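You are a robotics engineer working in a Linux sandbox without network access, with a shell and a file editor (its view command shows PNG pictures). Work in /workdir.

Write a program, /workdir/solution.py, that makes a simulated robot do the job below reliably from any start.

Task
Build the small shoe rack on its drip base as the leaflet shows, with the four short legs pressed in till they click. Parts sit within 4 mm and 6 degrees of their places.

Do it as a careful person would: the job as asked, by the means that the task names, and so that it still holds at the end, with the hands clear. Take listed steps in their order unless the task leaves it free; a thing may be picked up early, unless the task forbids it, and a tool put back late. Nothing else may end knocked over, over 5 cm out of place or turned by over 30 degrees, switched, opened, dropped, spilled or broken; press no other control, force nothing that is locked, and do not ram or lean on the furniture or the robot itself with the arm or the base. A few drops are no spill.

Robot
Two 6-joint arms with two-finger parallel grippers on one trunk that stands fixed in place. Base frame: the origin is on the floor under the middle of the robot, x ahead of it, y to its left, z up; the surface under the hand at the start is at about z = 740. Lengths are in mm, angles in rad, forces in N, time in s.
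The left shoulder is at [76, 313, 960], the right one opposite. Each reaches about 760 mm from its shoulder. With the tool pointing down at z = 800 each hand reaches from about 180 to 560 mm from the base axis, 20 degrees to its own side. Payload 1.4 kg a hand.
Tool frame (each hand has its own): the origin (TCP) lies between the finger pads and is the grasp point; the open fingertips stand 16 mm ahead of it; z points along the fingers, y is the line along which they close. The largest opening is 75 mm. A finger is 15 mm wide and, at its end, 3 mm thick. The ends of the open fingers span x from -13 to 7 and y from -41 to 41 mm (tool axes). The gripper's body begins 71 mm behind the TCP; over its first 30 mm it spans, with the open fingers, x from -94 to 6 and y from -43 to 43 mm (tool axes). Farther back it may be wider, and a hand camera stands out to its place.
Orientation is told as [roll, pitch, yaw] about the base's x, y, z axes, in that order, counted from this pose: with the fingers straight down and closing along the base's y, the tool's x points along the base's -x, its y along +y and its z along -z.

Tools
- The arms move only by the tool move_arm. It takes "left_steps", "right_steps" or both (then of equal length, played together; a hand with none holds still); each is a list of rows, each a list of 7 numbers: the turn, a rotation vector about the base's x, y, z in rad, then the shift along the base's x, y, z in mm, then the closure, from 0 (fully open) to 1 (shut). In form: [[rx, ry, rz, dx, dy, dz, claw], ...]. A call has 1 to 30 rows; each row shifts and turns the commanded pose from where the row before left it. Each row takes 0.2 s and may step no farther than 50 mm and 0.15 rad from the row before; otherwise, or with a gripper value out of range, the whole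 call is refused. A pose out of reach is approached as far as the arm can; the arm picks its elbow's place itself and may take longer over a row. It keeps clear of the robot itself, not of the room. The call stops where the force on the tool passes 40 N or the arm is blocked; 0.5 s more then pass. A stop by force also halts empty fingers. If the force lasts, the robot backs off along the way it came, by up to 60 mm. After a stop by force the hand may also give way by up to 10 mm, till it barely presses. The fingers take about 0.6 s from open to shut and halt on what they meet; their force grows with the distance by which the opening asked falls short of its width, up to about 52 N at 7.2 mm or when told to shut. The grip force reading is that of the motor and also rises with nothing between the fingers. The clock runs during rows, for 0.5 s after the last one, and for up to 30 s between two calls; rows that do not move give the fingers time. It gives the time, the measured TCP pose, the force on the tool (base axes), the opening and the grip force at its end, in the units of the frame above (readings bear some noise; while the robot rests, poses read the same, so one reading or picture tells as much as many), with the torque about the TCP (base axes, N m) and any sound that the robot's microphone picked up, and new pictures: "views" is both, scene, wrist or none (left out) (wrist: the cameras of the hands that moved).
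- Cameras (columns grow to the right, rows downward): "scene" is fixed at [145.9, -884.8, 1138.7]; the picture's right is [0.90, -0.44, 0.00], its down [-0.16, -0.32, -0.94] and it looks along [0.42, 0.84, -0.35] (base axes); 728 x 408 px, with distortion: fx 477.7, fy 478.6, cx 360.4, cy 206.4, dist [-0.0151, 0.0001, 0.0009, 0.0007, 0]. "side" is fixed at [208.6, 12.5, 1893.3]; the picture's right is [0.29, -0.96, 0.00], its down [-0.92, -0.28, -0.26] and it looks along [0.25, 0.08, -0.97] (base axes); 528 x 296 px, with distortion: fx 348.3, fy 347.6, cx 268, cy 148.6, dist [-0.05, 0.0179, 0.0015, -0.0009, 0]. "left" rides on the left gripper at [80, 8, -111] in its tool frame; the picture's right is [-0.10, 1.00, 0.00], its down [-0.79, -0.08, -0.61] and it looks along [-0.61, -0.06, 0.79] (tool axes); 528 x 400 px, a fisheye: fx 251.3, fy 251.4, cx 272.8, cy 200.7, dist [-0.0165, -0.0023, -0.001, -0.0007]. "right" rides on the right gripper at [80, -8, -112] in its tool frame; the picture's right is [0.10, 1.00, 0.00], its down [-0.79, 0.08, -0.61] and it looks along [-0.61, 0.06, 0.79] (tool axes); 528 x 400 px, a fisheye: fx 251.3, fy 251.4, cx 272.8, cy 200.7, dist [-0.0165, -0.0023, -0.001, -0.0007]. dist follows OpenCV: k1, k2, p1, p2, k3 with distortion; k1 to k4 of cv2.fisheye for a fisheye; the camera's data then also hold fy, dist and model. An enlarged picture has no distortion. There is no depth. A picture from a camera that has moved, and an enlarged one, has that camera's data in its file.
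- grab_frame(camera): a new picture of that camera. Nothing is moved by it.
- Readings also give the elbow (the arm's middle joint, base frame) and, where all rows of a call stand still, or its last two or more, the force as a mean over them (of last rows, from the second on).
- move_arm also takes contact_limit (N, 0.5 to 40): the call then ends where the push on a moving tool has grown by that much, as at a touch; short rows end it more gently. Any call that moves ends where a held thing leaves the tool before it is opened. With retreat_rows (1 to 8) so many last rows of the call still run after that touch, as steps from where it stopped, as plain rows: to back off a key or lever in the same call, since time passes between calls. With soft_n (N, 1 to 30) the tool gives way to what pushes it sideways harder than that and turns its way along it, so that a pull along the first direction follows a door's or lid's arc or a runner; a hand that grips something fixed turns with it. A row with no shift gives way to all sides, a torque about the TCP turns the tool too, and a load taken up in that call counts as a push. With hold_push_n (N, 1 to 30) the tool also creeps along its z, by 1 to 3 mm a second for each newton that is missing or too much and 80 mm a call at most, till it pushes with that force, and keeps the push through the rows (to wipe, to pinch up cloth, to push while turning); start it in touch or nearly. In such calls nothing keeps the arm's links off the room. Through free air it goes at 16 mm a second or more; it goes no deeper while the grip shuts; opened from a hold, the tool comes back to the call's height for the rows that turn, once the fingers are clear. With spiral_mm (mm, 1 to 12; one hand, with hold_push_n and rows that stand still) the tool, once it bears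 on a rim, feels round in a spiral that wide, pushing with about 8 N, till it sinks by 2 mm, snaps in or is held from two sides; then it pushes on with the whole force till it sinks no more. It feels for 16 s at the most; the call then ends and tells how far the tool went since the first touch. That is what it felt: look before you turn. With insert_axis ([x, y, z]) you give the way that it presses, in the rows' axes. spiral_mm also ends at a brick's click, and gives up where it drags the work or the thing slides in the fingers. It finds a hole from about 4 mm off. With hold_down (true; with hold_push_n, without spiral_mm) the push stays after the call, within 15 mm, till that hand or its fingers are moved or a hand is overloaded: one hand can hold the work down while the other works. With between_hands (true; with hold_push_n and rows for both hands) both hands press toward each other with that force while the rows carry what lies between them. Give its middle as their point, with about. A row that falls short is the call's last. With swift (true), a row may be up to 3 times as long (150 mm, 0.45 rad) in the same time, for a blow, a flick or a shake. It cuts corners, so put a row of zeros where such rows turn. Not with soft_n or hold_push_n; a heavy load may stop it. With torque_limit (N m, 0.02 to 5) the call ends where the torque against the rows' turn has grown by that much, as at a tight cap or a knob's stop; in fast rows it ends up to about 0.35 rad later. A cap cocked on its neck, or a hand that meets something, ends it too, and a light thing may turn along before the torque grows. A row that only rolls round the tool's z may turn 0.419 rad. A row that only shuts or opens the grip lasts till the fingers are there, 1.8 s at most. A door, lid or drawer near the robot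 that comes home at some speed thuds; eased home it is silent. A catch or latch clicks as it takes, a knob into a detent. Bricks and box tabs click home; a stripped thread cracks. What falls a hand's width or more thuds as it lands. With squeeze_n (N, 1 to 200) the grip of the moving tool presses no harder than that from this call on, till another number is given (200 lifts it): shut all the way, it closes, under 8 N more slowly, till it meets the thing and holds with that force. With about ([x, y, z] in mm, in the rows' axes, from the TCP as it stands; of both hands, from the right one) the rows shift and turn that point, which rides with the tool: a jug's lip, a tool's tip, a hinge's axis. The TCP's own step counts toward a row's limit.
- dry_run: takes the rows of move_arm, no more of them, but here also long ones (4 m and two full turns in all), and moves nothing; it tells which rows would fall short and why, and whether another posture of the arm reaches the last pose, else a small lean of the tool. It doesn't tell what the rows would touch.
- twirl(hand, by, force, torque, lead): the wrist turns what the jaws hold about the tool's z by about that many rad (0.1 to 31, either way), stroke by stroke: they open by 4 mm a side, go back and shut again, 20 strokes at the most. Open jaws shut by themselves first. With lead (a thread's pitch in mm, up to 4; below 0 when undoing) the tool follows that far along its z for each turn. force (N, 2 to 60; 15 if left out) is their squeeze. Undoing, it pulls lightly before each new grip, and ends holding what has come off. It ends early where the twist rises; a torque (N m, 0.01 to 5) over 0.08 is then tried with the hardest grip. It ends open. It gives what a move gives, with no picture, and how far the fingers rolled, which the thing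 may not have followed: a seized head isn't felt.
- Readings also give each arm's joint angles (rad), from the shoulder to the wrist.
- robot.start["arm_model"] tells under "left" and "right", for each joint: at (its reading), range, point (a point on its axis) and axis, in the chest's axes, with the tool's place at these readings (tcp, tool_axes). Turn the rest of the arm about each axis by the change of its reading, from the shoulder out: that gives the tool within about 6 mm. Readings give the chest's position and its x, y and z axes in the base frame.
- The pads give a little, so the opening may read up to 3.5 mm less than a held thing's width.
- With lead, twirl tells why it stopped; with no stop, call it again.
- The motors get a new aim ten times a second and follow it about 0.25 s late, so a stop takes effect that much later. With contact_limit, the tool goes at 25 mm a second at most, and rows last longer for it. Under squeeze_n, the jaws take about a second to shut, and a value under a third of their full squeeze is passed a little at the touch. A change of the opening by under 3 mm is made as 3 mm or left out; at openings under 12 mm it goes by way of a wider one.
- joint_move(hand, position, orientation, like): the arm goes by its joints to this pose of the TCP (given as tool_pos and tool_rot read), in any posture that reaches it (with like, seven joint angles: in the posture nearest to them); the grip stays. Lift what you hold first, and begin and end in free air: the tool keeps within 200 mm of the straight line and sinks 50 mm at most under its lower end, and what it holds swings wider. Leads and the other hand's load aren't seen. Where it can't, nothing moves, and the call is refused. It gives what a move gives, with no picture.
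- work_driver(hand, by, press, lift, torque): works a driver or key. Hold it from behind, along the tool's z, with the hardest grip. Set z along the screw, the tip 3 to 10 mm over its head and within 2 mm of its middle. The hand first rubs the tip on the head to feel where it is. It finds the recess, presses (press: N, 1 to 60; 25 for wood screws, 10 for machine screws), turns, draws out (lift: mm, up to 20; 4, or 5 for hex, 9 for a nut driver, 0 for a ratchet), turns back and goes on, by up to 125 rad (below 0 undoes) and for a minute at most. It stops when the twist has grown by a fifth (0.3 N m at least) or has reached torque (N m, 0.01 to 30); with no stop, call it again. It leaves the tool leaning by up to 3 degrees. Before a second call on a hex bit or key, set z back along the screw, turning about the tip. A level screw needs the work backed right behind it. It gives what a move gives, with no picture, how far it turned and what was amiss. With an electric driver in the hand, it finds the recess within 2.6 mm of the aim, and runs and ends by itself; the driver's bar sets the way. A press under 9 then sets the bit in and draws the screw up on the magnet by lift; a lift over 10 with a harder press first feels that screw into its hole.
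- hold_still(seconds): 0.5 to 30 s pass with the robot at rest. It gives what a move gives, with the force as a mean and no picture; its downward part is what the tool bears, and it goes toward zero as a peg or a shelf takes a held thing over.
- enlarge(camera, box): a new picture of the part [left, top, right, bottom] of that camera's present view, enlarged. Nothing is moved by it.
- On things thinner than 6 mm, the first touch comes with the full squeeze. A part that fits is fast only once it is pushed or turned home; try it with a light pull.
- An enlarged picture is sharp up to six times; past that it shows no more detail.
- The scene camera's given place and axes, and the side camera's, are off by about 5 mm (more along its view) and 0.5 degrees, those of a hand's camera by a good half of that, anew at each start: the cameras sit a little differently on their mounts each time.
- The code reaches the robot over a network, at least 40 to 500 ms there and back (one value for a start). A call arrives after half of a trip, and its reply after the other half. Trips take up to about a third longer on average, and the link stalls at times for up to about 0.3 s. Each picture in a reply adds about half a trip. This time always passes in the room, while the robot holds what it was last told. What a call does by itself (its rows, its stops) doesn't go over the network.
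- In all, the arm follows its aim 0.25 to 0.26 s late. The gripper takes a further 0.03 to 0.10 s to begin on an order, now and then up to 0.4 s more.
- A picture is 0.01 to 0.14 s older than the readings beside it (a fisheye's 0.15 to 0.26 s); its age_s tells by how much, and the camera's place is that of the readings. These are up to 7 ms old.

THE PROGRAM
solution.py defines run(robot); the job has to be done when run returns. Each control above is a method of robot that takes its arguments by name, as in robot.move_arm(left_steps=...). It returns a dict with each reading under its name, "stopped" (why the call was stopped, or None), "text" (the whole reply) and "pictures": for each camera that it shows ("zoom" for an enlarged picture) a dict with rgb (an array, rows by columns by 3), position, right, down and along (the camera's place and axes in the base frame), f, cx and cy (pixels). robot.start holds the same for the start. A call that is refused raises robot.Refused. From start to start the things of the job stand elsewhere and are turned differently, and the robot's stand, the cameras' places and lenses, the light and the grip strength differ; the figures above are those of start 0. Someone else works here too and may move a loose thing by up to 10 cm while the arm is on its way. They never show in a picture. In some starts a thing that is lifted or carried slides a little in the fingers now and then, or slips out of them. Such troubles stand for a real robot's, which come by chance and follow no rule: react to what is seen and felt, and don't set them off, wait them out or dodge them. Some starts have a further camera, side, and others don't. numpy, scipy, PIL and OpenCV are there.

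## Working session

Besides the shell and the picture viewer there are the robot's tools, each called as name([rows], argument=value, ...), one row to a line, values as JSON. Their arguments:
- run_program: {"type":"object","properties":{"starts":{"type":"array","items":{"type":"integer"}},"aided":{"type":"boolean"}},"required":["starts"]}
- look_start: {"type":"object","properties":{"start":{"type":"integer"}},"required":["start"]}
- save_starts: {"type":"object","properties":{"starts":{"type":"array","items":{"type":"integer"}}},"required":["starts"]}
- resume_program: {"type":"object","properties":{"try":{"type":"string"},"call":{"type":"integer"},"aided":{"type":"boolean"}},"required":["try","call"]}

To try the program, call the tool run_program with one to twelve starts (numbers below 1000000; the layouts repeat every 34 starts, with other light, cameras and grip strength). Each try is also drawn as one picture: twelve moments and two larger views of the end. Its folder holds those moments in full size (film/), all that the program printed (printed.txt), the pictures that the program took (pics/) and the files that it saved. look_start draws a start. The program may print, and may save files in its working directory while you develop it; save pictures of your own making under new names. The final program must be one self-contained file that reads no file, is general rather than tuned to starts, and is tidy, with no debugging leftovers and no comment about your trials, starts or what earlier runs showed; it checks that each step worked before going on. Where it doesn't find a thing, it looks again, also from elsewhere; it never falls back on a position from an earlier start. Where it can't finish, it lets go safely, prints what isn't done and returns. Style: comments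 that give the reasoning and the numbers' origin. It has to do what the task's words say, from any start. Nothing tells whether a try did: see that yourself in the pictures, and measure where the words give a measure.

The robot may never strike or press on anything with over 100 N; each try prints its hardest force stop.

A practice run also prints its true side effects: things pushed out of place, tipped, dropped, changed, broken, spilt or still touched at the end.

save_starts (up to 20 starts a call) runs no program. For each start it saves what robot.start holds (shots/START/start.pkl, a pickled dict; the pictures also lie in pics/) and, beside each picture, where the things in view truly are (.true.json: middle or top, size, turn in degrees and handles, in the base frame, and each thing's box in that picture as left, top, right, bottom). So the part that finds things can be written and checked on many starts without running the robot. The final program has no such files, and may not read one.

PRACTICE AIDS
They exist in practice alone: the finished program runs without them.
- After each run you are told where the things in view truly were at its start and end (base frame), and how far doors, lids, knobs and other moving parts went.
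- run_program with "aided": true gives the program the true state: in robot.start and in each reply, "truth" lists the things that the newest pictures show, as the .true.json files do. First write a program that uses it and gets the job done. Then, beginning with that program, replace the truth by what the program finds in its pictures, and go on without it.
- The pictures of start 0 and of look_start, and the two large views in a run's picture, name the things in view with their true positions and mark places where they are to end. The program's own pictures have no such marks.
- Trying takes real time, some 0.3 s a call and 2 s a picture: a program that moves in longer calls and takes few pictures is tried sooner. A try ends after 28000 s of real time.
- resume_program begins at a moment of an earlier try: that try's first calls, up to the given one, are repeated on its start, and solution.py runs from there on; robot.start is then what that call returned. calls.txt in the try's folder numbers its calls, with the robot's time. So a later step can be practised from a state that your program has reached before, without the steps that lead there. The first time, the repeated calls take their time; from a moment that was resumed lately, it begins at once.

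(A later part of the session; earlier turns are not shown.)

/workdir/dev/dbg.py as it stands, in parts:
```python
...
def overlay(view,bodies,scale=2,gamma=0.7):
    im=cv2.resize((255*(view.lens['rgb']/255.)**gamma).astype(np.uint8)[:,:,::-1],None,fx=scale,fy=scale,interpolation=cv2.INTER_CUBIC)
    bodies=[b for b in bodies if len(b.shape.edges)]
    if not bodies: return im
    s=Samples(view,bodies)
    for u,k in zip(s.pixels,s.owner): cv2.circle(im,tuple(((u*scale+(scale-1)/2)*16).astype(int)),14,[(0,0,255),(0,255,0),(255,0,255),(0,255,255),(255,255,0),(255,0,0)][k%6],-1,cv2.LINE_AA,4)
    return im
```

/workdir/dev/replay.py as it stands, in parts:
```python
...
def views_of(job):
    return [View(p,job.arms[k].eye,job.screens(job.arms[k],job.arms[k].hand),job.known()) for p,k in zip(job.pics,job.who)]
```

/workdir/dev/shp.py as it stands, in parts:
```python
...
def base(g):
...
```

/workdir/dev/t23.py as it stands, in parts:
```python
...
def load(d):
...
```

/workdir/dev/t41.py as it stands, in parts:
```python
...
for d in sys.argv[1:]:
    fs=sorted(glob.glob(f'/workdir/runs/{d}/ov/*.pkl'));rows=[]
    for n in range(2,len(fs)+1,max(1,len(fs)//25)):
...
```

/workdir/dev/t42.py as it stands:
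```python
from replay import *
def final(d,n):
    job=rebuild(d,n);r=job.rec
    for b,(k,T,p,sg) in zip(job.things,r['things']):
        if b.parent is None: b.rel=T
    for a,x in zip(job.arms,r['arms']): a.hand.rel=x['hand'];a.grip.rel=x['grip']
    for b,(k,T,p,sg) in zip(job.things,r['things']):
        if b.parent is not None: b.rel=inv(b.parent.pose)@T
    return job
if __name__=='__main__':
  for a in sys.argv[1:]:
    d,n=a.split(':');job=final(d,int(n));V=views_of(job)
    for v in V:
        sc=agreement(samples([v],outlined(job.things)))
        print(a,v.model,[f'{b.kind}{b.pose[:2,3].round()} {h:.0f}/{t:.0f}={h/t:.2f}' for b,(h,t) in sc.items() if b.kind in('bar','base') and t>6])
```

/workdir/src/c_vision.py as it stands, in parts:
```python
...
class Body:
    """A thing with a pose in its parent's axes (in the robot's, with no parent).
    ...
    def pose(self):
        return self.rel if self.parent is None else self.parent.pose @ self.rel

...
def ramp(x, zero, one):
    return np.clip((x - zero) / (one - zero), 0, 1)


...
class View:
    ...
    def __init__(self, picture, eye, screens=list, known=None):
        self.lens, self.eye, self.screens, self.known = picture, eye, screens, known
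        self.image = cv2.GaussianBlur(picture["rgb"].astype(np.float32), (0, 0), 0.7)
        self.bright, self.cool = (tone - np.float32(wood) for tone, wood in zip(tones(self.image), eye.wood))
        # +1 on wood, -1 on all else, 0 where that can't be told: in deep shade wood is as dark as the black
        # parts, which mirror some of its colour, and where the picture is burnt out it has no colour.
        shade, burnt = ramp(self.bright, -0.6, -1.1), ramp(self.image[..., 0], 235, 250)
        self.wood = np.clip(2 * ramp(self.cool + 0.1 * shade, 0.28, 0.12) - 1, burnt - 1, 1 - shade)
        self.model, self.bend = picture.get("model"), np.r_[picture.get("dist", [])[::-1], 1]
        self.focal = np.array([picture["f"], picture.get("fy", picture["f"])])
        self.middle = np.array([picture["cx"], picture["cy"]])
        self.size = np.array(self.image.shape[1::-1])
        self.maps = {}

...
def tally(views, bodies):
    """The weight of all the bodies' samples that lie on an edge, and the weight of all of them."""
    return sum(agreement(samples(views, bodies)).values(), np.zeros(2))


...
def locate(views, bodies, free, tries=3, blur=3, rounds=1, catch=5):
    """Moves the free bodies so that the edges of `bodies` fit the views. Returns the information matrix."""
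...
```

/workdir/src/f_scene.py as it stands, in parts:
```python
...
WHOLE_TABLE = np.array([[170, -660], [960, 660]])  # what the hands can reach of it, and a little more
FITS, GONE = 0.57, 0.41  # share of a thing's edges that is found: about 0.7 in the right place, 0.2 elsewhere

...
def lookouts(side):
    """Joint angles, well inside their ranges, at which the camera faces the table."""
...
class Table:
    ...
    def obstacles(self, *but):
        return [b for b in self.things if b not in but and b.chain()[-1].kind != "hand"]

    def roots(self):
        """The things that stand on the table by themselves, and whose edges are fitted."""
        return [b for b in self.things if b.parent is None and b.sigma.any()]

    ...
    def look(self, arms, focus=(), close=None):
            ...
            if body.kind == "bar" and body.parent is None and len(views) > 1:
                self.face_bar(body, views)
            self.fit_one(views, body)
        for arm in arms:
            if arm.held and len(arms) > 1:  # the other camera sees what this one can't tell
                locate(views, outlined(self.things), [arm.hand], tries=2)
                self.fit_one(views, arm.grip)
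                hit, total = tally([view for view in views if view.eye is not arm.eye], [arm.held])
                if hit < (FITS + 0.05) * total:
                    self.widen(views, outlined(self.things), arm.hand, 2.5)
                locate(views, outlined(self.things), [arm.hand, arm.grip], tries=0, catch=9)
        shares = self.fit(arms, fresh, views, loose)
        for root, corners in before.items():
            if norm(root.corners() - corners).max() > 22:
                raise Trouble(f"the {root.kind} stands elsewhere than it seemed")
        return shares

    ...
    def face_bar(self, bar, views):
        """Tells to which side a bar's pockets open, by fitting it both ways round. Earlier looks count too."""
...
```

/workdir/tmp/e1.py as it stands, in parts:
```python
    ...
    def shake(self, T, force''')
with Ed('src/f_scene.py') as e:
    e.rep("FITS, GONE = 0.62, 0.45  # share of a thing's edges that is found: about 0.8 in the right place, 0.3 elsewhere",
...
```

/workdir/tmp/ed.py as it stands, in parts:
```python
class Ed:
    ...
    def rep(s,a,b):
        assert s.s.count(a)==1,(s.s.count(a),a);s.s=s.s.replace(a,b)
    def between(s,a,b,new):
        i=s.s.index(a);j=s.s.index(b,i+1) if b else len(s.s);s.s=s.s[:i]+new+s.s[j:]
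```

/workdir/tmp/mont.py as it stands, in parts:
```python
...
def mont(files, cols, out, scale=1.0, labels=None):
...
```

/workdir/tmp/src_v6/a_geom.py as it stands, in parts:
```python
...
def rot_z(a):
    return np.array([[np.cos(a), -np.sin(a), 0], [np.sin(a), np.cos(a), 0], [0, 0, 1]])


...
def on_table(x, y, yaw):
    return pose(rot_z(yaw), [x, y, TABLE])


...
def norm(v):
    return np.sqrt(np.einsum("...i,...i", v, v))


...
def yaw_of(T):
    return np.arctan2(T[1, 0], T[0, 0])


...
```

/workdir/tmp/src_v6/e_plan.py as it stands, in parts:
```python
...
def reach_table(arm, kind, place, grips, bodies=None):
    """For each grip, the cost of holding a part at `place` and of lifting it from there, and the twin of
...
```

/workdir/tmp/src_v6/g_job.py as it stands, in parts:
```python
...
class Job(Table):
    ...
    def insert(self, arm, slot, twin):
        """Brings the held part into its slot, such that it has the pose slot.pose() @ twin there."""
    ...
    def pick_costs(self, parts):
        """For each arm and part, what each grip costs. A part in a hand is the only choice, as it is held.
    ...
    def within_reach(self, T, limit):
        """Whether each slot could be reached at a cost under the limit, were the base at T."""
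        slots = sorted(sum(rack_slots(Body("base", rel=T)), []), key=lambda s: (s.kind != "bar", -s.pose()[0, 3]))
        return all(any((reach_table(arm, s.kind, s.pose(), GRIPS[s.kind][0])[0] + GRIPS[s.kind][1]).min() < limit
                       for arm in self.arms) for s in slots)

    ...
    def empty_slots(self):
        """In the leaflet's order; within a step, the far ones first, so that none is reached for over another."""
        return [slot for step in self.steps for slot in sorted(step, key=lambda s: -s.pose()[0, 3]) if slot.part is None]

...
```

```bash
cd /workdir; export OMP_NUM_THREADS=1 OPENBLAS_NUM_THREADS=1; cat > dev/t43.py <<'EOF'
from t42 import *
ims=[]
for n,T in ((6,on_table(343,-153,6*DEG)),(9,on_table(343,-155,6*DEG))):
    job=final('025_start49',n);job.surveyed=False
    bar=Body('bar',SHAPES['bar'],None,T,NEW);job.things.append(bar);V=views_of(job)
    job.face_bar(bar,V);print(tally(V,[bar]),bar.facing,yaw_of(bar.pose)/DEG)
    for v in V[1:]:
        print(tally([v],[bar]));ims+=[overlay(v,[bar],1.1),cv2.cvtColor(cv2.resize((127+127*v.wood).astype(np.uint8),None,fx=1.1,fy=1.1),cv2.COLOR_GRAY2BGR)]
mont(ims,2,'/workdir/tmp/a.png')
EOF
python3 dev/t43.py
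```

```text
      find bar face [ 342. -153.] -174 hit -16/-33 worst 0.00
[113.96 258.92] 17.933658313078666 5.876232861971671
[ 54.34 158.31]
      find bar face [ 343. -154.] -174 hit 9/1 worst 0.00
[137.71 257.42] 8.402335435600008 6.026318646888152
[ 81.63 172.47]
```

View /workdir/tmp/a.png

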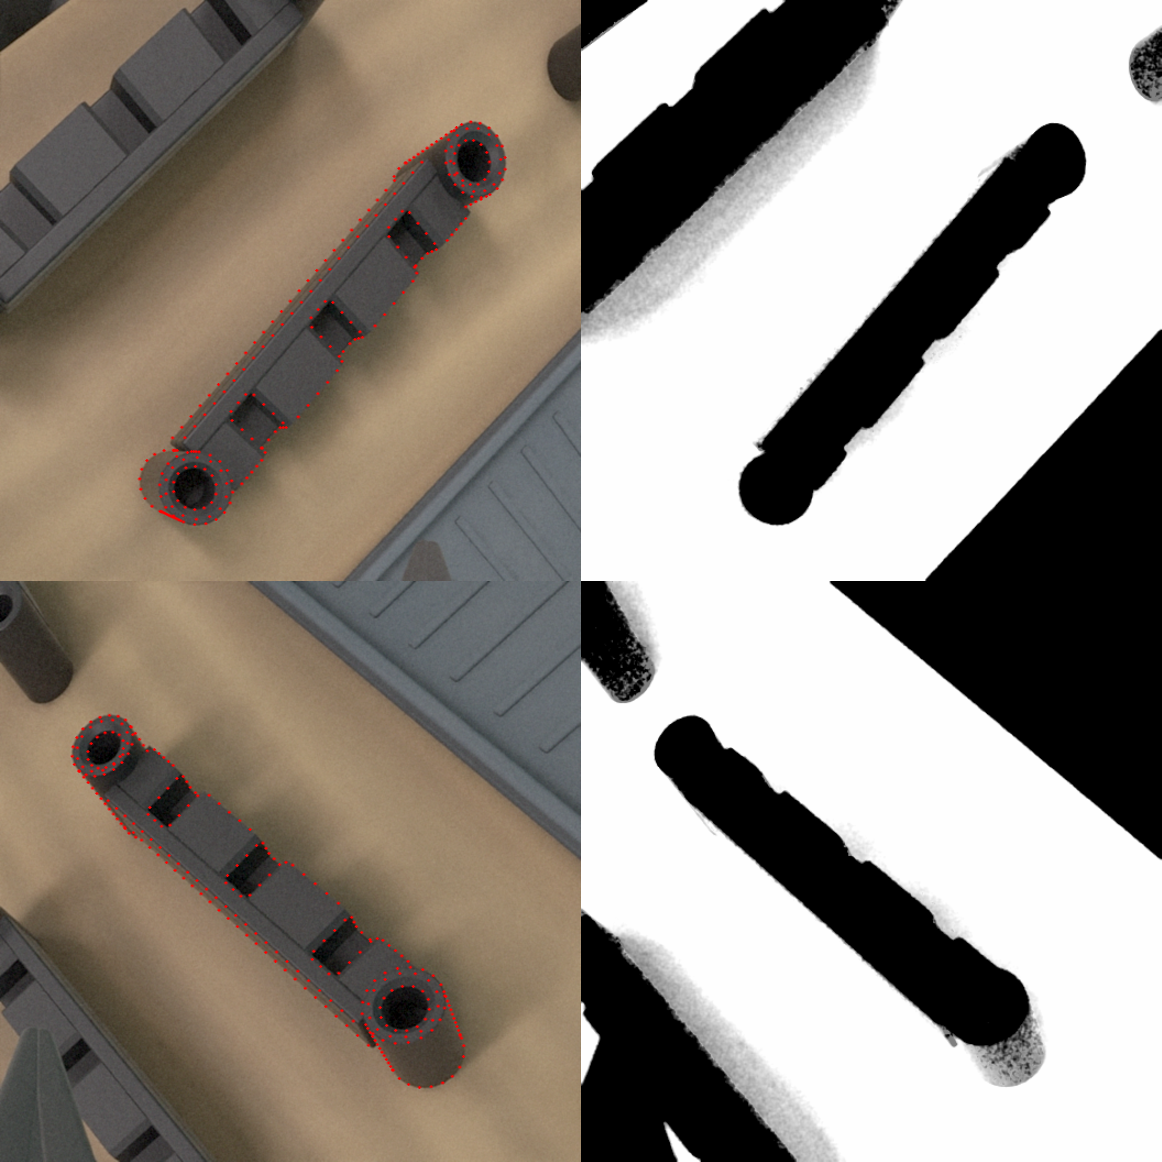

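```bash
cd /workdir; export OMP_NUM_THREADS=1 OPENBLAS_NUM_THREADS=1; cat > dev/t44.py <<'EOF'
from t42 import *
def setw(v,a,b,k=.1):
    shade,burnt=ramp(v.bright,a,b),ramp(v.image[...,0],235,250);s2=ramp(v.bright,-.6,-1.1)
    v.wood=np.clip(2*ramp(v.cool+k*s2,.28,.12)-1,burnt-1,1-shade).astype(np.float32);v.maps={}
P=[(-.6,-1.1),(-.4,-.8),(-.25,-.65),(-.1,-.5)];R=[];rng=np.random.default_rng(0)
for d in sys.argv[2:]:
    fs=sorted(glob.glob(f'/workdir/runs/{d}/ov/*.pkl'))
    for n in range(3,len(fs)+1,max(1,len(fs)//20)):
        try: job=final(d,n)
        except Exception as e: continue
        for v in views_of(job):
            for b in job.roots():
                if b.kind!='bar': continue
                t=tally([v],[b])
                if t[1]<40: continue
                T,sg=b.rel,b.sigma;row=[]
                b.put(None,T,NUDGED);locate([v],[b],[b],tries=0);good=b.rel
                off=rng.normal(size=2);off*=rng.uniform(18,45)/norm(off)
                b.put(None,T@pose(rot_z(rng.normal()*.15),[*off,0]),NUDGED);locate([v],[b],[b],tries=1);bad=b.rel
                for p in P:
                    setw(v,*p)
                    for X in (good,bad):
                        b.rel=X;h,t=tally([v],[b]);row.append(h/max(t,1))
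                b.put(None,T,sg);setw(v,*P[0]);R.append(row+[v.model is None])
np.save(f'/workdir/tmp/sh{sys.argv[1]}.npy',R)
EOF
(python3 dev/t44.py 0 025_start37 025_start40 025_start43 025_start59 025_start49 023_start2 023_start6 023_start8 & python3 dev/t44.py 1 024_start1 024_start15 024_start25 024_start7 023_start0 023_start10 023_start13 023_start17 023_start19; wait) 2>&1 | tail -3
python3 - <<'EOF'
import numpy as np
R=np.r_[np.load('/workdir/tmp/sh0.npy'),np.load('/workdir/tmp/sh1.npy')];print(len(R))
for z in (0,1):
  r=R[R[:,-1]==z];print('zoom',z,len(r))
  for k in range(4): print(k,np.percentile(r[:,2*k],[2,5,10,25,50]).round(2),np.percentile(r[:,2*k+1],[50,75,90,95,98]).round(2))
EOF
```

```text
460
zoom 0 373
0 [-0.36  0.45  0.57  0.65  0.71] [-0.42 -0.19  0.01  0.18  0.28]
1 [-0.34  0.46  0.58  0.66  0.72] [-0.37 -0.14  0.05  0.2   0.28]
2 [-0.31  0.47  0.59  0.66  0.72] [-0.32 -0.1   0.09  0.2   0.28]
3 [-0.27  0.48  0.59  0.66  0.72] [-0.23 -0.04  0.14  0.22  0.31]
zoom 1 87
0 [-0.51 -0.44 -0.29  0.57  0.65] [-0.4  -0.25 -0.11  0.02  0.11]
1 [-0.5  -0.42 -0.29  0.6   0.67] [-0.36 -0.22 -0.07  0.02  0.11]
2 [-0.49 -0.41 -0.29  0.61  0.68] [-0.34 -0.2  -0.01  0.06  0.12]
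3 [-0.49 -0.4  -0.23  0.61  0.68] [-0.28 -0.15  0.04  0.1   0.16]
```

```bash
cd /workdir; export OMP_NUM_THREADS=1 OPENBLAS_NUM_THREADS=1; python3 - <<'EOF'
import sys;sys.path.insert(0,'/workdir/tmp')
from ed import Ed
with Ed('src/c_vision.py') as e:
    e.between('        # +1 on wood, -1 on all else, 0 where','        self.model, self.bend','''        # +1 on wood, -1 on all else, 0 where that can't be told: wood in shade looks like its mirror image in
        # the black parts' sides, and where the picture is burnt out it has no colour.
        warm = 2 * ramp(self.cool + 0.1 * ramp(self.bright, -0.6, -1.1), 0.28, 0.12) - 1
        self.wood = np.clip(warm, ramp(self.image[..., 0], 235, 250) - 1, ramp(self.bright, -0.65, -0.25))
''')
with Ed('src/f_scene.py') as e:
    e.rep('FITS, GONE = 0.57, 0.41  # share of a thing\'s edges that is found: about 0.7 in the right place, 0.2 elsewhere','FITS, GONE = 0.55, 0.38  # share of a thing\'s edges that is found: about 0.7 in the right place, under 0.3 elsewhere')
    e.rep('''            if hit < (FITS + 0.05) * total:
                self.things.remove(root)''','''            if hit < (GONE + 0.1) * total:
                self.things.remove(root)''')
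EOF
python3 dev/t43.py;python3 dev/t42.py 025_start40:62 025_start37:10; sed -n 365,424p runs/025_start37/printed.txt | cut -c1-190
```

```text
      find bar face [ 342. -153.] -174 hit 46/30 worst 0.00
[164.58 238.04] 16.04159542398685 5.87334408531282
[105.22 140.27]
      find bar face [ 342. -154.] -174 hit 61/47 worst 0.00
[179.98 237.41] 14.433878660002676 6.020219149521937
[123.54 155.29]
025_start40:62 fisheye ['base[581. -31.] 100/119=0.84', 'bar[546. 119.] 11/13=0.82', 'bar[ 617. -183.] 16/18=0.88', 'bar[ 616. -182.] 28/43=0.66', 'bar[ 408. -155.] 66/113=0.59']
025_start40:62 None ['base[581. -31.] 42/52=0.80', 'bar[ 408. -155.] 83/157=0.52']
025_start37:10 fisheye ['base[700. -18.] 101/133=0.75', 'bar[517.  47.] 96/132=0.73', 'bar[454.  75.] 102/151=0.68', 'bar[ 501. -165.] 31/49=0.64', 'bar[ 438. -120.] 12/17=0.69']
025_start37:10 None ['base[700. -18.] 62/68=0.90', 'bar[517.  47.] 114/164=0.70', 'bar[454.  75.] 89/124=0.72', 'bar[ 501. -165.] 17/22=0.77', 'bar[ 438. -120.] 10/13=0.72']
    [79] open l 38 -> 37.8 [-0.6 0.4 0.0 0.4 -0.0 -1.2]
    [80] line l [532.8 115.2 799.2] err [-12.4 -5.9 -1.3 -0.1 2.1 -2.8] F [ 2. -1.  0.] 
      find hand wide [521. 111.] 136 hit 260/694 worst 0.37
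      find base 0.45 [661. -25.] -73 hit 94/126 worst 0.75
      find base 0.44 [692.  -4.] 124 hit -14/143 worst -0.10
      find base 0.4 [660. -25.] -73 hit 94/126 worst 0.74
      find base 0.37 [688.  11.] 123 hit -34/173 worst -0.19
      find base 0.35 [702. -21.] 123 hit -6/132 worst -0.05
      find base 0.33 [649.  10.] 107 hit -22/174 worst -0.13
      find bar 0.6 [411.  15.] 168 hit -21/134 worst -0.16
      find bar 0.56 [403.  50.] -180 hit 12/111 worst 0.11
      find bar 0.55 [399. -45.] 173 hit -0/79 worst -0.00
      find bar 0.52 [408.  72.] 178 hit -13/111 worst -0.12
      find bar 0.47 [398. -52.] 172 hit 7/73 worst 0.09
      find bar 0.42 [448. -30.] -9 hit 16/55 worst 0.29
      find hand fit [521. 111.] 136 hit 385/654 worst 0.00
TROUBLE the base stands elsewhere than it seemed
CHECKPOINT call 83 t 237.7 pics 26 cpu 67
== drag cost 0.7 left [159.  74.  33.] z[-0.49 -0.41 -0.77] -> [640. -26.] 97
    [83] open l 38 -> 37.8 [0.0 0.0 0.0 0.0 0.0 0.0]
    [84] go l [535.9 109.5 795.4] err [-6.7 -3.4 -0.1 0.2 1.2 -1.1] q [-0.37  0.71  1.74  0.02 -0.14 -0.12] t 242.3
      find bar 0.38 [409.  29.] 172 hit 13/74 worst 0.18
      find bar 0.35 [400. -62.] -4 hit 20/68 worst 0.30
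      find bar 0.32 [450. -25.] -10 hit 15/67 worst 0.23
      find bar 0.31 [454.  75.] 0 hit 71/125 worst 0.57
      find bar 0.31 [403. -17.] -4 hit 19/81 worst 0.23
      find bar 0.3 [418.  78.] -2 hit -15/70 worst -0.21
      find hand fit [529. 106.] 146 hit 416/667 worst 0.00
  [85] look18 x2 l[0.1 0.4 0.9 0.1 0.0 -0.1] base:0.72[0.1 -0.4 0.0 0.0 0.0 0.1] 1.8s
    [86] line l [536.1 109.5 795.4] err [-3.4 -2.0 0.4 0.2 0.6 -0.7] F [-0. -1.  2.] 
    [87] shake l [536.1 109.5 795.4] err [-0.2 -2.9 -0.7 -0.2 -0.0 -0.5] F [-1.  0.  0.] ()
    [88] shake l [536.1 109.5 795.4] err [-0.4 2.0 -1.0 0.3 0.1 0.1] F [ 0. -0. -0.] ()
    [89] line l [539.3 108.3 783.6] err [-0.5 0.2 1.6 -0.1 0.1 0.2] F [-1.  1.  1.] 
    [90] line l [543.0 105.0 772.9] err [-0.0 -0.6 1.1 0.1 0.2 0.1] F [-2.  0.  1.] 
    [91] open l 0 -> 24.2 [0.3 0.5 0.1 0.1 -0.1 -0.0]
    [92] line l [543.8 109.8 774.1] err [0.1 -2.4 -0.0 -0.2 -0.1 1.1] F [-2. -2.  0.] 
    [93] line l [544.8 114.5 774.1] err [1.0 -0.8 -0.1 -0.4 -0.2 0.5] F [ 1. -0. -0.] 
    [94] line l [546.1 118.9 774.1] err [0.6 -1.6 -0.1 -0.2 0.1 0.0] F [ 1. -3. -0.] 
    [95] line l [547.5 123.1 774.1] err [-0.9 -2.2 -0.3 -0.4 -0.2 -0.4] F [-1. -3.  0.] 
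    [97] open l 38 -> 37.6 [-1.5 2.1 -1.6 0.5 0.3 -0.6]
    [98] line l [545.5 122.5 796.8] err [-1.2 3.0 -2.0 0.6 0.2 -0.7] F [ 1. -1. -2.] 
      find hand wide [543. 124.] 135 hit 205/602 worst 0.34
      find base 0.54 [657. -17.] -76 hit 118/168 worst 0.70
      find base 0.42 [712.   5.] 133 hit -22/130 worst -0.17
      find base 0.42 [657. -16.] -76 hit 116/167 worst 0.69
      find base 0.4 [657. -17.] -76 hit 118/167 worst 0.71
      find base 0.4 [733.   8.] 127 hit -36/158 worst -0.23
      find base 0.39 [668.   0.] 147 hit -49/174 worst -0.28
      find bar 0.6 [400. -34.] 170 hit 11/71 worst 0.15
      find bar 0.59 [394. -67.] 170 hit 12/61 worst 0.20
      find bar 0.53 [406.  -3.] 170 hit 8/92 worst 0.09
      find bar 0.51 [413.  34.] -11 hit 1/86 worst 0.02
      find bar 0.44 [419.  72.] 170 hit 1/91 worst 0.01
      find bar 0.37 [443. -48.] -10 hit 16/38 worst 0.42
      find hand fit [543. 124.] 135 hit 355/584 worst 0.00
TROUBLE the base stands elsewhere than it seemed
CHECKPOINT call 101 t 274.6 pics 28 cpu 74
== leg cost inf left [ 0.  0. 51.] z[-0.87  0.   -0.5 ] 
TROUBLE no hand can bring a leg to its place
CHECKPOINT call 103 t 278.9 pics 28 cpu 76
```

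```bash
cd /workdir; grep -vE "^\s+find" runs/025_start37/printed.txt | sed -n 22,125p | cut -c1-170; ls runs/025_start37/film; ls runs/025_start37/ov | tail -22 | tr '\n' ' '
```

```text
    [19] open r 0 -> 0.0 [0.0 0.0 0.0 0.0 0.0 0.0]
    [20] go r [440.9 -125.9 980.4] err [1.2 1.3 -0.5 0.6 0.0 -0.3] q [ 0.54  0.5   1.2   1.23 -0.47 -0.87] t 74.9
  [22] scout6 r [3.6 1.6 -0.7 -0.7 0.0 -0.1] known ['base', 'bar', 'rest', 'bar', 'bar'] cpu 29
  lead bar [ 443. -119.] 1
    [22] open r 0 -> 0.0 [0.0 0.0 0.0 0.0 0.0 0.0]
    [23] go r [424.8 -125.7 1053.4] err [-0.4 -1.4 -1.3 -0.4 0.1 0.2] q [ 0.2   0.27  1.36  1.2   0.37 -1.16] t 83.7
  [24] scout7 r [1.2 1.4 0.9 -0.7 1.4 -0.3] known ['base', 'bar', 'rest', 'bar', 'bar', 'leaflet'] cpu 32
  lead holder [570. 320.] 15
    [24] open l 0 -> 0.0 [0.0 0.0 0.0 0.0 0.0 0.0]
    [25] go l [481.6 308.0 1022.3] err [-1.2 -1.7 -1.8 0.2 0.3 -0.1] q [-0.1   0.44  1.13  1.31  0.03 -1.07] t 90.9
  [26] scout8 l [-2.6 1.5 2.3 -1.0 -0.3 -0.2] known ['base', 'bar', 'rest', 'bar', 'bar', 'leaflet', 'holder'] cpu 36
  lead bar [ 443. -119.] 1
    [26] open r 0 -> 0.0 [0.0 0.0 0.0 0.0 0.0 0.0]
    [27] go r [383.0 -32.6 1004.3] err [-0.5 0.5 -0.4 0.2 0.2 -0.2] q [ 0.76  0.47  1.14  1.38 -0.4  -1.37] t 97.1
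  [29] scout9 r [-1.4 -1.4 0.2 -0.2 0.2 -0.0] known ['base', 'bar', 'rest', 'bar', 'bar', 'leaflet', 'holder', 'bar'] cpu 39
   vs truth base [0.1 4.8] -0.0
   vs truth bar [0.7 4.2] 0.4
   vs truth rest [0.1 2.6] 0.8
   vs truth bar [0.4 3.3] 0.9
   vs truth bar [1.7 3.3] 0.6
   vs truth leaflet [-3.0 9.2] 0.3
   vs truth holder [-1.2 6.1] 0.2
   vs truth bar [1.2 2.4] 0.3
CHECKPOINT call 29 t 97.1 pics 14 cpu 39
== restage bar cost 1.4 left [ 0.  0. 27.] z[ 0.    0.5  -0.87] -> [477. 425.] -75
    [31] open l 36 -> 36.1 [0.7 0.5 0.3 -0.3 -0.1 0.1]
    [32] go l [518.9 61.7 821.1] err [1.6 0.1 1.0 -0.1 -0.5 0.0] q [-0.4   0.98  1.02  0.94 -0.47 -1.15] t 112.7
  [34] look10 x2 l[1.5 2.1 -0.8 -0.1 -0.5 0.2] bar:0.35[0.3 0.6 0.0 0.0 0.0 -0.0] base:0.81[0.0 -0.2 0.0 0.0 0.0 -0.0] 3.1s
TROUBLE the bar isn't where it was
    [37] open l 0 -> 0.0 [-0.1 0.5 -0.4 -0.0 -0.0 0.1]
    [38] go l [592.4 105.1 1055.5] err [1.5 -1.0 0.4 0.0 -0.0 -0.1] q [-0.36  0.61  0.92  0.93 -0.26 -1.56] t 124.6
  [39] scout11 l [-0.2 -0.2 -0.5 0.1 0.0 -0.1] known ['base', 'rest', 'bar', 'bar', 'leaflet', 'holder', 'bar'] cpu 46
    [39] open r 0 -> 0.0 [0.0 0.0 0.0 0.0 0.0 0.0]
    [40] go r [486.1 -232.1 981.1] err [1.6 -2.0 0.2 -0.1 -0.0 -0.2] q [-0.21  0.63  1.36  1.3   0.85 -1.64] t 132.5
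  [41] scout12 r [2.4 1.1 -0.3 -0.4 -0.2 -0.0] known ['base', 'rest', 'bar', 'bar', 'leaflet', 'holder', 'bar'] cpu 49
  lead bar [518.  50.] -5
    [41] open l 0 -> 0.0 [0.0 0.0 0.0 0.0 0.0 0.0]
    [42] go l [406.1 49.6 1014.5] err [-1.2 2.7 -1.9 0.2 0.6 -0.0] q [-0.85  0.44  1.25  1.11  0.49 -0.4 ] t 138.8
  [44] scout13 l [-1.7 0.9 -2.7 0.5 0.6 0.2] known ['base', 'rest', 'bar', 'bar', 'leaflet', 'holder', 'bar', 'bar'] cpu 52
CHECKPOINT call 44 t 138.8 pics 20 cpu 52
== restage bar cost 3.2 right [ 0.  0. 27.] z[ 0.   -0.5  -0.87] -> [403.  50.] 180
    [46] open r 36 -> 36.1 [-0.4 0.8 0.3 0.1 -0.0 0.1]
    [48] go r [516.3 32.3 821.1] err [2.5 1.9 1.5 0.5 -0.6 0.4] q [0.57 1.15 0.71 0.94 0.39 0.87] t 159.5
  [50] look14 x2 r[0.6 -2.3 -3.0 -0.4 0.2 -0.2] bar:0.72[0.3 0.5 0.0 0.0 0.0 0.2] base:0.64[0.1 -0.2 0.0 0.0 0.0 -0.0] 1.9s
    [51] line r [516.4 35.9 805.6] err [-0.7 -0.9 1.0 -0.1 0.2 -0.1] F [-0. -1.  0.] 
    [52] line r [516.5 40.6 786.8] err [-1.0 -1.2 -1.8 -0.2 0.6 0.0] F [-3. -2. -1.] 
    [53] line r [517.3 46.2 767.0] err [0.8 0.1 0.5 0.1 0.1 0.1] F [-3. -2.  0.] 
    [54] open r 0 -> 21.3 [1.5 1.2 0.8 0.3 -0.5 -0.0]
    [55] line r [519.6 47.4 804.3] err [-0.7 -0.4 -5.9 -0.2 0.1 -0.0] F [ 1.  1. -2.] 
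    [56] go r [402.9 51.4 804.2] err [-0.4 0.1 2.7 0.0 -0.5 -0.0] q [0.74 0.76 1.49 0.5  0.36 0.78] t 175.7
  [57] look15 x1 r[-1.1 -1.4 0.1 -0.0 0.2 -0.1] base:0.69[-0.0 -0.0 0.0 0.0 0.0 -0.0] held 0.80[0.7 0.0 0.6 0.0 0.3 0.1] 0.8s
    [58] line r [402.9 50.3 775.9] err [-0.7 -0.4 1.4 0.0 -0.0 -0.1] F [ 0. -0.  1.] 
    [59] line r [402.9 50.3 764.9] err [-0.4 -0.1 3.3 0.1 -0.0 -0.1] F [-1. -0.  3.] 
    [61] open r 36 -> 35.4 [0.7 1.3 -0.2 0.4 -0.2 0.1]
    [62] line r [403.3 41.4 807.1] err [-2.0 -1.9 -4.4 -0.6 0.4 0.0] F [-1. -0. -1.] 
  [63] look16 x1 r[-0.7 -0.1 -0.3 -0.0 0.1 0.1] bar:0.40[-0.1 -0.2 0.0 0.0 0.0 0.1] base:0.64[-0.1 -0.1 0.0 0.0 0.0 -0.0] 1.7s
CHECKPOINT call 63 t 186.7 pics 24 cpu 60
== drag cost 0.8 left [158.  73.  34.] z[-0.38 -0.32 -0.87] -> [641. -43.] 99
    [65] open l 38 -> 38.1 [-1.1 -0.0 -0.5 -0.2 -0.0 0.2]
    [66] go l [604.1 127.0 805.8] err [0.1 -0.2 1.8 0.1 -0.1 -0.2] q [-0.29  1.06  0.94  0.65 -0.2  -0.34] t 202.1
  [67] look17 x1 l[1.6 2.2 1.0 0.2 0.3 -0.1] base:0.77[-0.1 0.4 0.0 0.0 0.0 -0.1] 1.9s
    [68] line l [587.1 141.6 782.7] err [-3.3 0.9 -6.0 0.3 0.9 0.2] F [ 2. -1. -1.] 
    [69] shake l [587.1 141.6 782.7] err [-0.6 0.9 -0.8 -0.1 0.2 0.2] F [ 3. -1. -0.] ()
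    [70] line l [595.2 134.7 777.9] err [1.5 -0.2 3.9 -0.1 -0.7 0.0] F [-3.  1. -0.] 
    [71] line l [603.8 126.9 773.8] err [1.3 -0.2 1.5 0.1 -0.4 0.1] F [-4.  1.  0.] 
    [72] shake l [603.8 126.9 773.8] err [0.2 -0.5 -2.4 -0.1 -0.0 -0.0] F [ 0. -1.  0.] ()
    [73] open l 0 -> 24.2 [0.0 -0.3 -0.0 0.1 -0.1 -0.1]
    [74] line l [589.6 120.3 771.4] err [6.4 3.5 0.6 -0.3 -1.0 0.8] F [ 5.  0. -1.] 
    [75] line l [574.6 114.0 771.4] err [8.0 4.6 0.2 -0.2 -1.1 2.0] F [4. 0. 1.] 
    [76] line l [559.6 107.8 771.4] err [4.1 4.3 0.2 0.3 -0.7 1.5] F [ 4.  0. -1.] 
    [77] line l [544.6 101.5 771.4] err [1.1 2.7 0.4 0.6 -0.3 0.9] F [2. 0. 0.] 
    [79] open l 38 -> 37.8 [-0.6 0.4 0.0 0.4 -0.0 -1.2]
    [80] line l [532.8 115.2 799.2] err [-12.4 -5.9 -1.3 -0.1 2.1 -2.8] F [ 2. -1.  0.] 
TROUBLE the base stands elsewhere than it seemed
CHECKPOINT call 83 t 237.7 pics 26 cpu 67
== drag cost 0.7 left [159.  74.  33.] z[-0.49 -0.41 -0.77] -> [640. -26.] 97
    [83] open l 38 -> 37.8 [0.0 0.0 0.0 0.0 0.0 0.0]
    [84] go l [535.9 109.5 795.4] err [-6.7 -3.4 -0.1 0.2 1.2 -1.1] q [-0.37  0.71  1.74  0.02 -0.14 -0.12] t 242.3
  [85] look18 x2 l[0.1 0.4 0.9 0.1 0.0 -0.1] base:0.72[0.1 -0.4 0.0 0.0 0.0 0.1] 1.8s
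    [86] line l [536.1 109.5 795.4] err [-3.4 -2.0 0.4 0.2 0.6 -0.7] F [-0. -1.  2.] 
    [87] shake l [536.1 109.5 795.4] err [-0.2 -2.9 -0.7 -0.2 -0.0 -0.5] F [-1.  0.  0.] ()
    [88] shake l [536.1 109.5 795.4] err [-0.4 2.0 -1.0 0.3 0.1 0.1] F [ 0. -0. -0.] ()
    [89] line l [539.3 108.3 783.6] err [-0.5 0.2 1.6 -0.1 0.1 0.2] F [-1.  1.  1.] 
    [90] line l [543.0 105.0 772.9] err [-0.0 -0.6 1.1 0.1 0.2 0.1] F [-2.  0.  1.] 
    [91] open l 0 -> 24.2 [0.3 0.5 0.1 0.1 -0.1 -0.0]
    [92] line l [543.8 109.8 774.1] err [0.1 -2.4 -0.0 -0.2 -0.1 1.1] F [-2. -2.  0.] 
    [93] line l [544.8 114.5 774.1] err [1.0 -0.8 -0.1 -0.4 -0.2 0.5] F [ 1. -0. -0.] 
    [94] line l [546.1 118.9 774.1] err [0.6 -1.6 -0.1 -0.2 0.1 0.0] F [ 1. -3. -0.] 
    [95] line l [547.5 123.1 774.1] err [-0.9 -2.2 -0.3 -0.4 -0.2 -0.4] F [-1. -3.  0.] 
    [97] open l 38 -> 37.6 [-1.5 2.1 -1.6 0.5 0.3 -0.6]
    [98] line l [545.5 122.5 796.8] err [-1.2 3.0 -2.0 0.6 0.2 -0.7] F [ 1. -1. -2.] 
TROUBLE the base stands elsewhere than it seemed
CHECKPOINT call 101 t 274.6 pics 28 cpu 74
== leg cost inf left [ 0.  0. 51.] z[-0.87  0.   -0.5 ] 
TROUBLE no hand can bring a leg to its place
CHECKPOINT call 103 t 278.9 pics 28 cpu 76
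== leg cost inf left [ 0.  0. 51.] z[-0.87  0.   -0.5 ] 
TROUBLE no hand can bring a leg to its place
CHECKPOINT call 105 t 283.2 pics 28 cpu 78
== leg cost inf left [ 0.  0. 51.] z[-0.87  0.   -0.5 ] 
TROUBLE no hand can bring a leg to its place
CHECKPOINT call 107 t 287.5 pics 28 cpu 79
== leg cost inf left [ 0.  0. 51.] z[-0.87  0.   -0.5 ] 
TROUBLE no hand can bring a leg to its place
00_0s.png
01_34s.png
02_49s.png
03_75s.png
04_97s.png
05_115s.png
06_140s.png
07_158s.png
08_196s.png
09_231s.png
10_260s.png
11_305s.png
010.pkl 010_0.jpg 010_1.jpg 011.pkl 011_0.jpg 012.pkl 012_0.jpg 013.pkl 013_0.jpg 013_1.jpg 014.pkl 014_0.jpg 014_1.jpg 015.pkl 015_0.jpg 016.pkl 016_0.jpg 017.pkl 017_0.jpg 018.pkl 018_0.jpg 018_1.jpg 
```

```bash
cd /workdir; export OMP_NUM_THREADS=1 OPENBLAS_NUM_THREADS=1; cat > dev/ck.py <<'EOF'
from hooks import *
import __main__,hooks
def load(d,call):
    f=glob.glob(f'/workdir/runs/{d}/ck/{call:04d}_*.pkl')[0]
    job,s=pickle.load(open(f,'rb'));job.lookouts={a:lookouts(a.side) for a in job.arms}
    for b in job.things:
        if b.kind in SHAPES: b.shape=SHAPES[b.kind]
    return job
EOF
cat > dev/t45.py <<'EOF'
from ck import *
job=load('025_start37',103);slot=job.empty_slots()[0];print(slot.pose()[:3,3],job.base.pose[:2,3],yaw_of(job.base.pose)/DEG,job.within_reach(job.base.pose,1.0))
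g,l=GRIPS['leg'];B=job.obstacles()
for arm in job.arms:
    print(arm.side,(reach_table(arm,'leg',slot.pose(),g)[0]+l).round(1));print((reach_table(arm,'leg',slot.pose(),g,B)[0]+l).round(1))
here=job.pick_costs([b for b in B if b.kind=='leg'])
for (a,p),c in here.items(): print(a.side,p.pose[:2,3],c.round(1))
EOF
python3 dev/t45.py
```

```text
[ 763.42 -150.11  748.  ] [657.22 -17.27] 104.33717626872189 True
left [inf inf inf inf inf inf inf inf inf inf inf inf inf inf inf inf inf inf inf inf inf inf inf inf inf inf inf inf inf inf]
[inf inf inf inf inf inf inf inf inf inf inf inf inf inf inf inf inf inf inf inf inf inf inf inf inf inf inf inf inf inf]
right [inf inf inf inf inf inf inf inf inf inf inf inf inf inf inf inf inf inf inf inf inf inf inf inf inf inf 1.4 0.9 1.8 1.3]
[inf inf inf inf inf inf inf inf inf inf inf inf inf inf inf inf inf inf inf inf inf inf inf inf inf inf inf inf inf inf]
left [505.2  226.84] [ inf  inf  inf  inf  1.2 16.5  0.8  0.8  0.8  0.8  0.9  0.8  0.8  0.8  0.7  0.7  0.6  0.6  0.6  0.6  0.5  0.5  0.5  0.5  0.5  0.5  inf  inf  inf  inf]
left [493.74 272.08] [ inf  inf  inf  inf 27.9  inf  1.2  1.1  0.8  0.8  0.8  0.8  0.7  0.7  0.7  0.7  0.6  0.6  0.6  0.6  0.5  0.5  0.5  0.5  0.5  0.5  inf  inf  inf  inf]
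left [482.29 317.32] [17.5  inf  0.9  0.9  0.9  0.9  0.8  0.8  0.8  0.8  0.8  0.8  0.7  0.7  0.7  0.7  0.6  0.6  0.6  0.6  0.5  0.5  0.5  0.5  0.5  0.5  inf  inf  inf  inf]
left [470.84 362.55] [1.  inf 0.9 0.9 0.9 0.9 0.8 0.8 0.8 0.8 0.8 0.8 0.7 0.7 0.7 0.7 0.6 0.6 0.6 0.6 0.5 0.5 0.5 0.5 0.6 0.6 inf inf inf inf]
right [505.2  226.84] [inf inf inf inf inf inf inf inf inf inf inf inf inf inf inf inf inf inf inf inf inf inf inf inf 0.7 0.7 inf inf inf inf]
right [493.74 272.08] [inf inf inf inf inf inf inf inf inf inf inf inf inf inf inf inf inf inf inf inf inf inf inf inf inf inf inf inf inf inf]
right [482.29 317.32] [inf inf inf inf inf inf inf inf inf inf inf inf inf inf inf inf inf inf inf inf inf inf inf inf inf inf inf inf inf inf]
right [470.84 362.55] [inf inf inf inf inf inf inf inf inf inf inf inf inf inf inf inf inf inf inf inf inf inf inf inf inf inf inf inf inf inf]
```

```bash
cd /workdir; ls runs/025_start37 runs/025_start65; cat shots/3/pics/000_scene.true.json | python3 -c "
import json,sys
d=json.load(sys.stdin);print(d.keys());print(d['things'][0]);print({k:v for k,v in d.items() if k!='things'})" | cut -c1-900
```

```text
runs/025_start37:
calls.txt
ck
film
film.png
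ov
pics
printed.txt
solution.py

runs/025_start65:
calls.txt
ck
film
film.png
ov
pics
printed.txt
solution.py
dict_keys(['time_s', 'things'])
{'name': 'drip base', 'centre': [700.0, -23.0, 754.0], 'size': [360.0, 190.0, 28.0], 'yaw': -81.0, 'tilt': 0, 'foot_top_z': [740.0, 768.0], 'box': [301, 208, 370, 239]}
{'time_s': 0.0}
```

View /workdir/runs/025_start65/film.png

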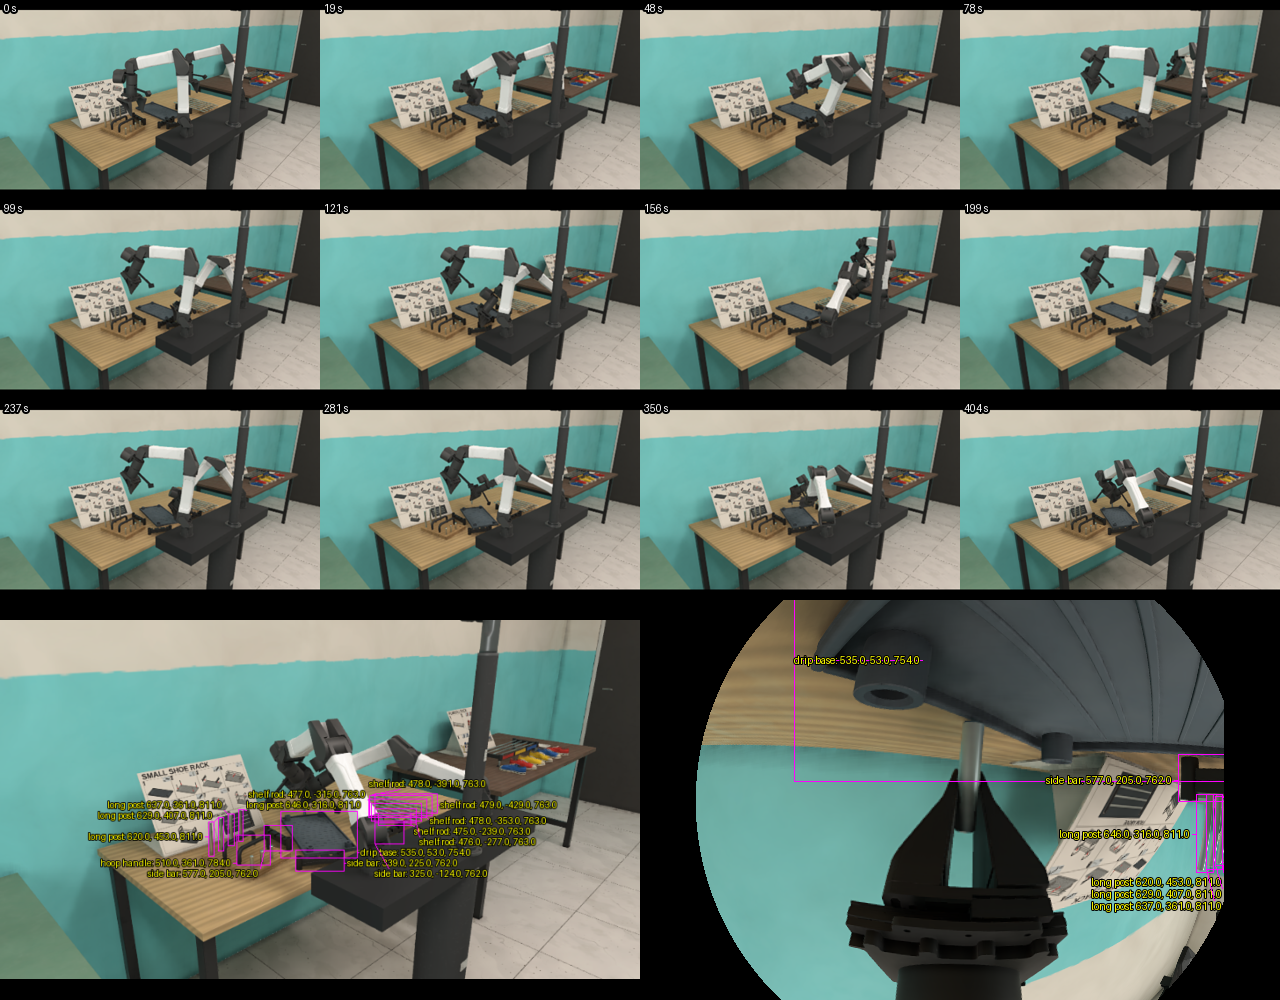

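```bash
cd /workdir; for s in 59 43; do echo "--- $s"; grep -E "^==|TROUBLE|PLACED|!! [^h]" runs/025_start$s/printed.txt | cut -c1-230 | head -24; grep -B8 -A3 "left the tool" runs/025_start$s/printed.txt | grep -v find | cut -c1-250 | head -24; done; grep -l "left the tool" runs/*/printed.txt; for f in runs/0[12]*/printed.txt; do echo -n "$(echo $f | cut -d/ -f2):$(grep -c '^==' $f) "; done
```

```text
--- 59
== leg cost 0.8 left [ 0.  0. 42.] z[ 0.64  0.   -0.77] 
== leg cost 1.0 left [ 0.  0. 42.] z[ 0.64  0.   -0.77] 
== leg cost 0.9 left [ 0.  0. 42.] z[ 0.5   0.   -0.87] 
   [94] !! stopped in row 16 (left hand): the held thing left the tool; the commanded pose is now the measured one
TROUBLE the left arm was stopped: stopped in row 16 (left hand): the held thing left the tool; the commanded pose is now the measured one
== leg cost 1.4 left [ 0.  0. 42.] z[ 0.5   0.   -0.87] 
TROUBLE the leg isn't where it was
== leg cost 1.1 left [ 0.  0. 42.] z[ 0.5   0.   -0.87] 
== leg cost 0.9 left [ 0.  0. 42.] z[ 0.64  0.   -0.77] 
TROUBLE the fingers missed the leg
== leg cost 2.4 right [ 0.  0. 42.] z[ 0.64  0.   -0.77] 
TROUBLE the leg isn't where it was
== leg cost 4.2 left [ 0.  0. 42.] z[ 0.34  0.   -0.94] 
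TROUBLE the leg isn't where it was
== leg cost 5.8 left [ 0.  0. 42.] z[ 0.87  0.   -0.5 ] 
TROUBLE the leg isn't where it was
== leg cost 8.2 right [ 0.  0. 51.] z[ 0.87  0.   -0.5 ] 
TROUBLE the leg isn't where it was
== leg cost 10.0 left [ 0.  0. 42.] z[-0.17  0.   -0.98] 
TROUBLE the leg isn't where it was
== leg cost 12.2 left [ 0.  0. 42.] z[-0.5   0.   -0.87] 
TROUBLE the leg isn't where it was
== leg cost 14.3 left [ 0.  0. 42.] z[ 0.64  0.   -0.77] 
TROUBLE the leg isn't where it was
  [87] look17 x1 l[0.2 -0.6 0.7 -0.1 -0.1 0.1] holder:0.56[0.1 -0.3 0.0 0.0 0.0 0.1] leg:0.66[0.1 -0.4 0.0 -0.1 0.0 0.1] base:0.83[0.1 0.0 0.0 0.0 0.0 -0.0] 0.7s
    [88] line l [375.9 343.6 836.0] err [2.1 -0.0 1.6 0.0 -0.0 -0.0] F [ 1.  2. -1.] 
    [89] shake l [375.9 343.6 836.0] err [0.4 -1.1 1.0 -0.1 -0.3 -0.2] F [-3. -0.  0.] ()
    [90] line l [376.2 343.1 812.5] err [-1.0 0.8 -1.8 -0.1 0.3 0.1] F [0. 0. 1.] 
    [91] line l [375.9 343.6 788.0] err [-0.1 0.3 -0.5 0.0 0.4 0.2] F [-0.  0.  1.] 
    [92] open l 0 -> 10.5 [-0.5 0.4 -0.7 -0.1 -0.3 -0.1]
    [93] line l [375.3 344.3 820.7] err [1.6 0.1 0.5 0.1 -0.6 0.1] F [ 1.  1. -1.] 
   [94] !! stopped in row 16 (left hand): the held thing left the tool; the commanded pose is now the measured one
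TROUBLE the left arm was stopped: stopped in row 16 (left hand): the held thing left the tool; the commanded pose is now the measured one
    [96] line l [374.6 163.2 879.8] err [0.0 -0.7 -0.5 0.1 -0.0 -0.2] F [-1.  0. -1.] 
CHECKPOINT call 97 t 239.7 pics 29 cpu 44
== leg cost 1.4 left [ 0.  0. 42.] z[ 0.5   0.   -0.87] 
--- 43
== leg cost 0.8 left [ 0.  0. 42.] z[ 0.64  0.   -0.77] 
== leg cost 5.6 left [ 0.  0. 51.] z[ 0.64  0.   -0.77] HANDOVER [ 420.    0. 1060.] z[ 0.87 -0.5  -0.  ] [ 0.  0. 51.] z[ 0.77  0.   -0.64]
== leg cost 0.8 left [ 0.  0. 42.] z[ 0.64  0.   -0.77] 
== leg cost 0.8 left [ 0.  0. 42.] z[ 0.64  0.   -0.77] 
== bar cost 0.8 left [ 0.  0. 27.] z[ 0.    0.5  -0.87] 
    * PLACED bar 0.75 [0.1 0.3 1. ] [0.4 0.3 0.3]
== bar cost 1.4 right [  0. -20.  27.] z[ 0.   -0.5  -0.87] 
   [188] !! stopped in row 24 (right hand): the held thing left the tool; the commanded pose is now the measured one
TROUBLE the right arm was stopped: stopped in row 24 (right hand): the held thing left the tool; the commanded pose is now the measured one
TROUBLE the bar can't be found
== restage bar cost 1.5 left [ 0.  0. 27.] z[ 0.   -0.5  -0.87] -> [ 400. -150.] 60
== bar cost 0.9 right [ 0.  0. 27.] z[ 0.   -0.5  -0.87] 
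    * PLACED bar 0.78 [ 0.2 -0.5  0.3] [ 0.5 -0.5 -0.5]
== rod cost 0.8 right [-0. -1.  3.] z[ 0.    0.34 -0.94] 
    * PLACED rod 0.66 [-0.   0.8 -0.2] [ 0.3  0.8 -0. ]
== rod cost 0.8 right [-0. -1.  3.] z[ 0.    0.5  -0.87] 
    * PLACED rod 0.77 [ 0.3 -0.8 -0.4] [ 0.8 -0.8  0. ]
== rod cost 0.8 right [-0. -1.  3.] z[ 0.    0.5  -0.87] 
    * PLACED rod 0.66 [-0.6  0.3 -1.1] [ 0.2  0.3 -0.2]
== post cost 0.8 left [ 0.  0. 94.] z[ 0.77  0.   -0.64] 
    * PLACED post 0.91 [-0.2  0.3  0.3]
== post cost 2.2 left [  0.   0. 110.] z[ 0.98  0.   -0.17] 
    * PLACED post 0.86 [-0.  -0.1  1.6]
== post cost 0.8 left [ 0.  0. 94.] z[ 0.77  0.   -0.64] 
  [180] look21 x1 r[1.6 -0.4 -1.8 -0.4 -0.1 -0.0] bar:0.62[0.4 0.9 0.0 0.0 0.0 -0.2] base:0.73[0.0 -0.0 0.0 0.0 0.0 -0.0] 1.0s
    [181] line r [382.9 182.6 805.6] err [-0.0 0.3 -1.4 -0.1 0.2 0.1] F [-0. -0.  1.] 
    [182] line r [383.1 187.9 785.6] err [0.1 0.9 0.7 -0.1 -0.3 -0.1] F [-1. -3.  0.] 
    [183] line r [383.3 192.9 767.0] err [2.2 2.9 0.8 0.6 -0.3 -0.0] F [-2. -3.  0.] 
    [184] shake r [383.3 192.9 767.0] err [-1.1 -1.8 -1.9 -0.4 0.6 0.2] F [-1. -2.  0.] ()
    [185] shake r [383.3 192.9 767.0] err [-1.6 -2.7 -6.7 -0.4 0.2 -0.0] F [1. 1. 0.] ()
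    [186] open r 0 -> 21.2 [-0.2 0.2 0.2 -0.0 -0.0 0.0]
    [187] line r [381.5 190.4 796.5] err [0.4 1.4 1.8 0.1 -0.1 0.1] F [-2. -1. -1.] 
   [188] !! stopped in row 24 (right hand): the held thing left the tool; the commanded pose is now the measured one
TROUBLE the right arm was stopped: stopped in row 24 (right hand): the held thing left the tool; the commanded pose is now the measured one
    [191] line r [581.9 -74.4 919.0] err [0.5 -0.8 0.9 0.1 -0.4 -0.1] F [-6. -2. -0.] 
    [192] open l 0 -> 0.0 [1.0 0.6 -0.2 0.0 -0.1 -0.1]
    [194] go l [371.0 53.6 921.1] err [1.4 1.3 -4.4 -0.4 0.3 -0.2] q [-1.05  0.5   1.76  0.86  0.76 -1.57] t 492.8
runs/025_start43/printed.txt
runs/025_start59/printed.txt
010_start0:0 011_start8:1 012_start8:3 013_start8:0 014_start3:0 014_start8:0 015_start1:0 015_start15:0 015_start28:0 015_start4:0 015_start5:0 015_start7:0 016_start1:20 016_start15:16 016_start28:6 016_start4:6 016_start5:14 016_start7:2 017_start7:0 018_start7:0 019_start7:0 020_start1:0 020_start38:0 020_start5:0 022_start2:0 022_start23:0 022_start26:0 022_start3:0 022_start31:0 022_start8:0 023_start0:0 023_start10:0 023_start13:0 023_start17:0 023_start19:0 023_start2:0 023_start21:0 023_start26:0 023_start31:0 023_start32:0 023_start6:0 023_start8:0 024_start1:22 024_start15:12 024_start25:17 024_start7:24 025_start37:12 025_start40:23 025_start43:18 025_start49:0 025_start59:17 025_start65:12 
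```

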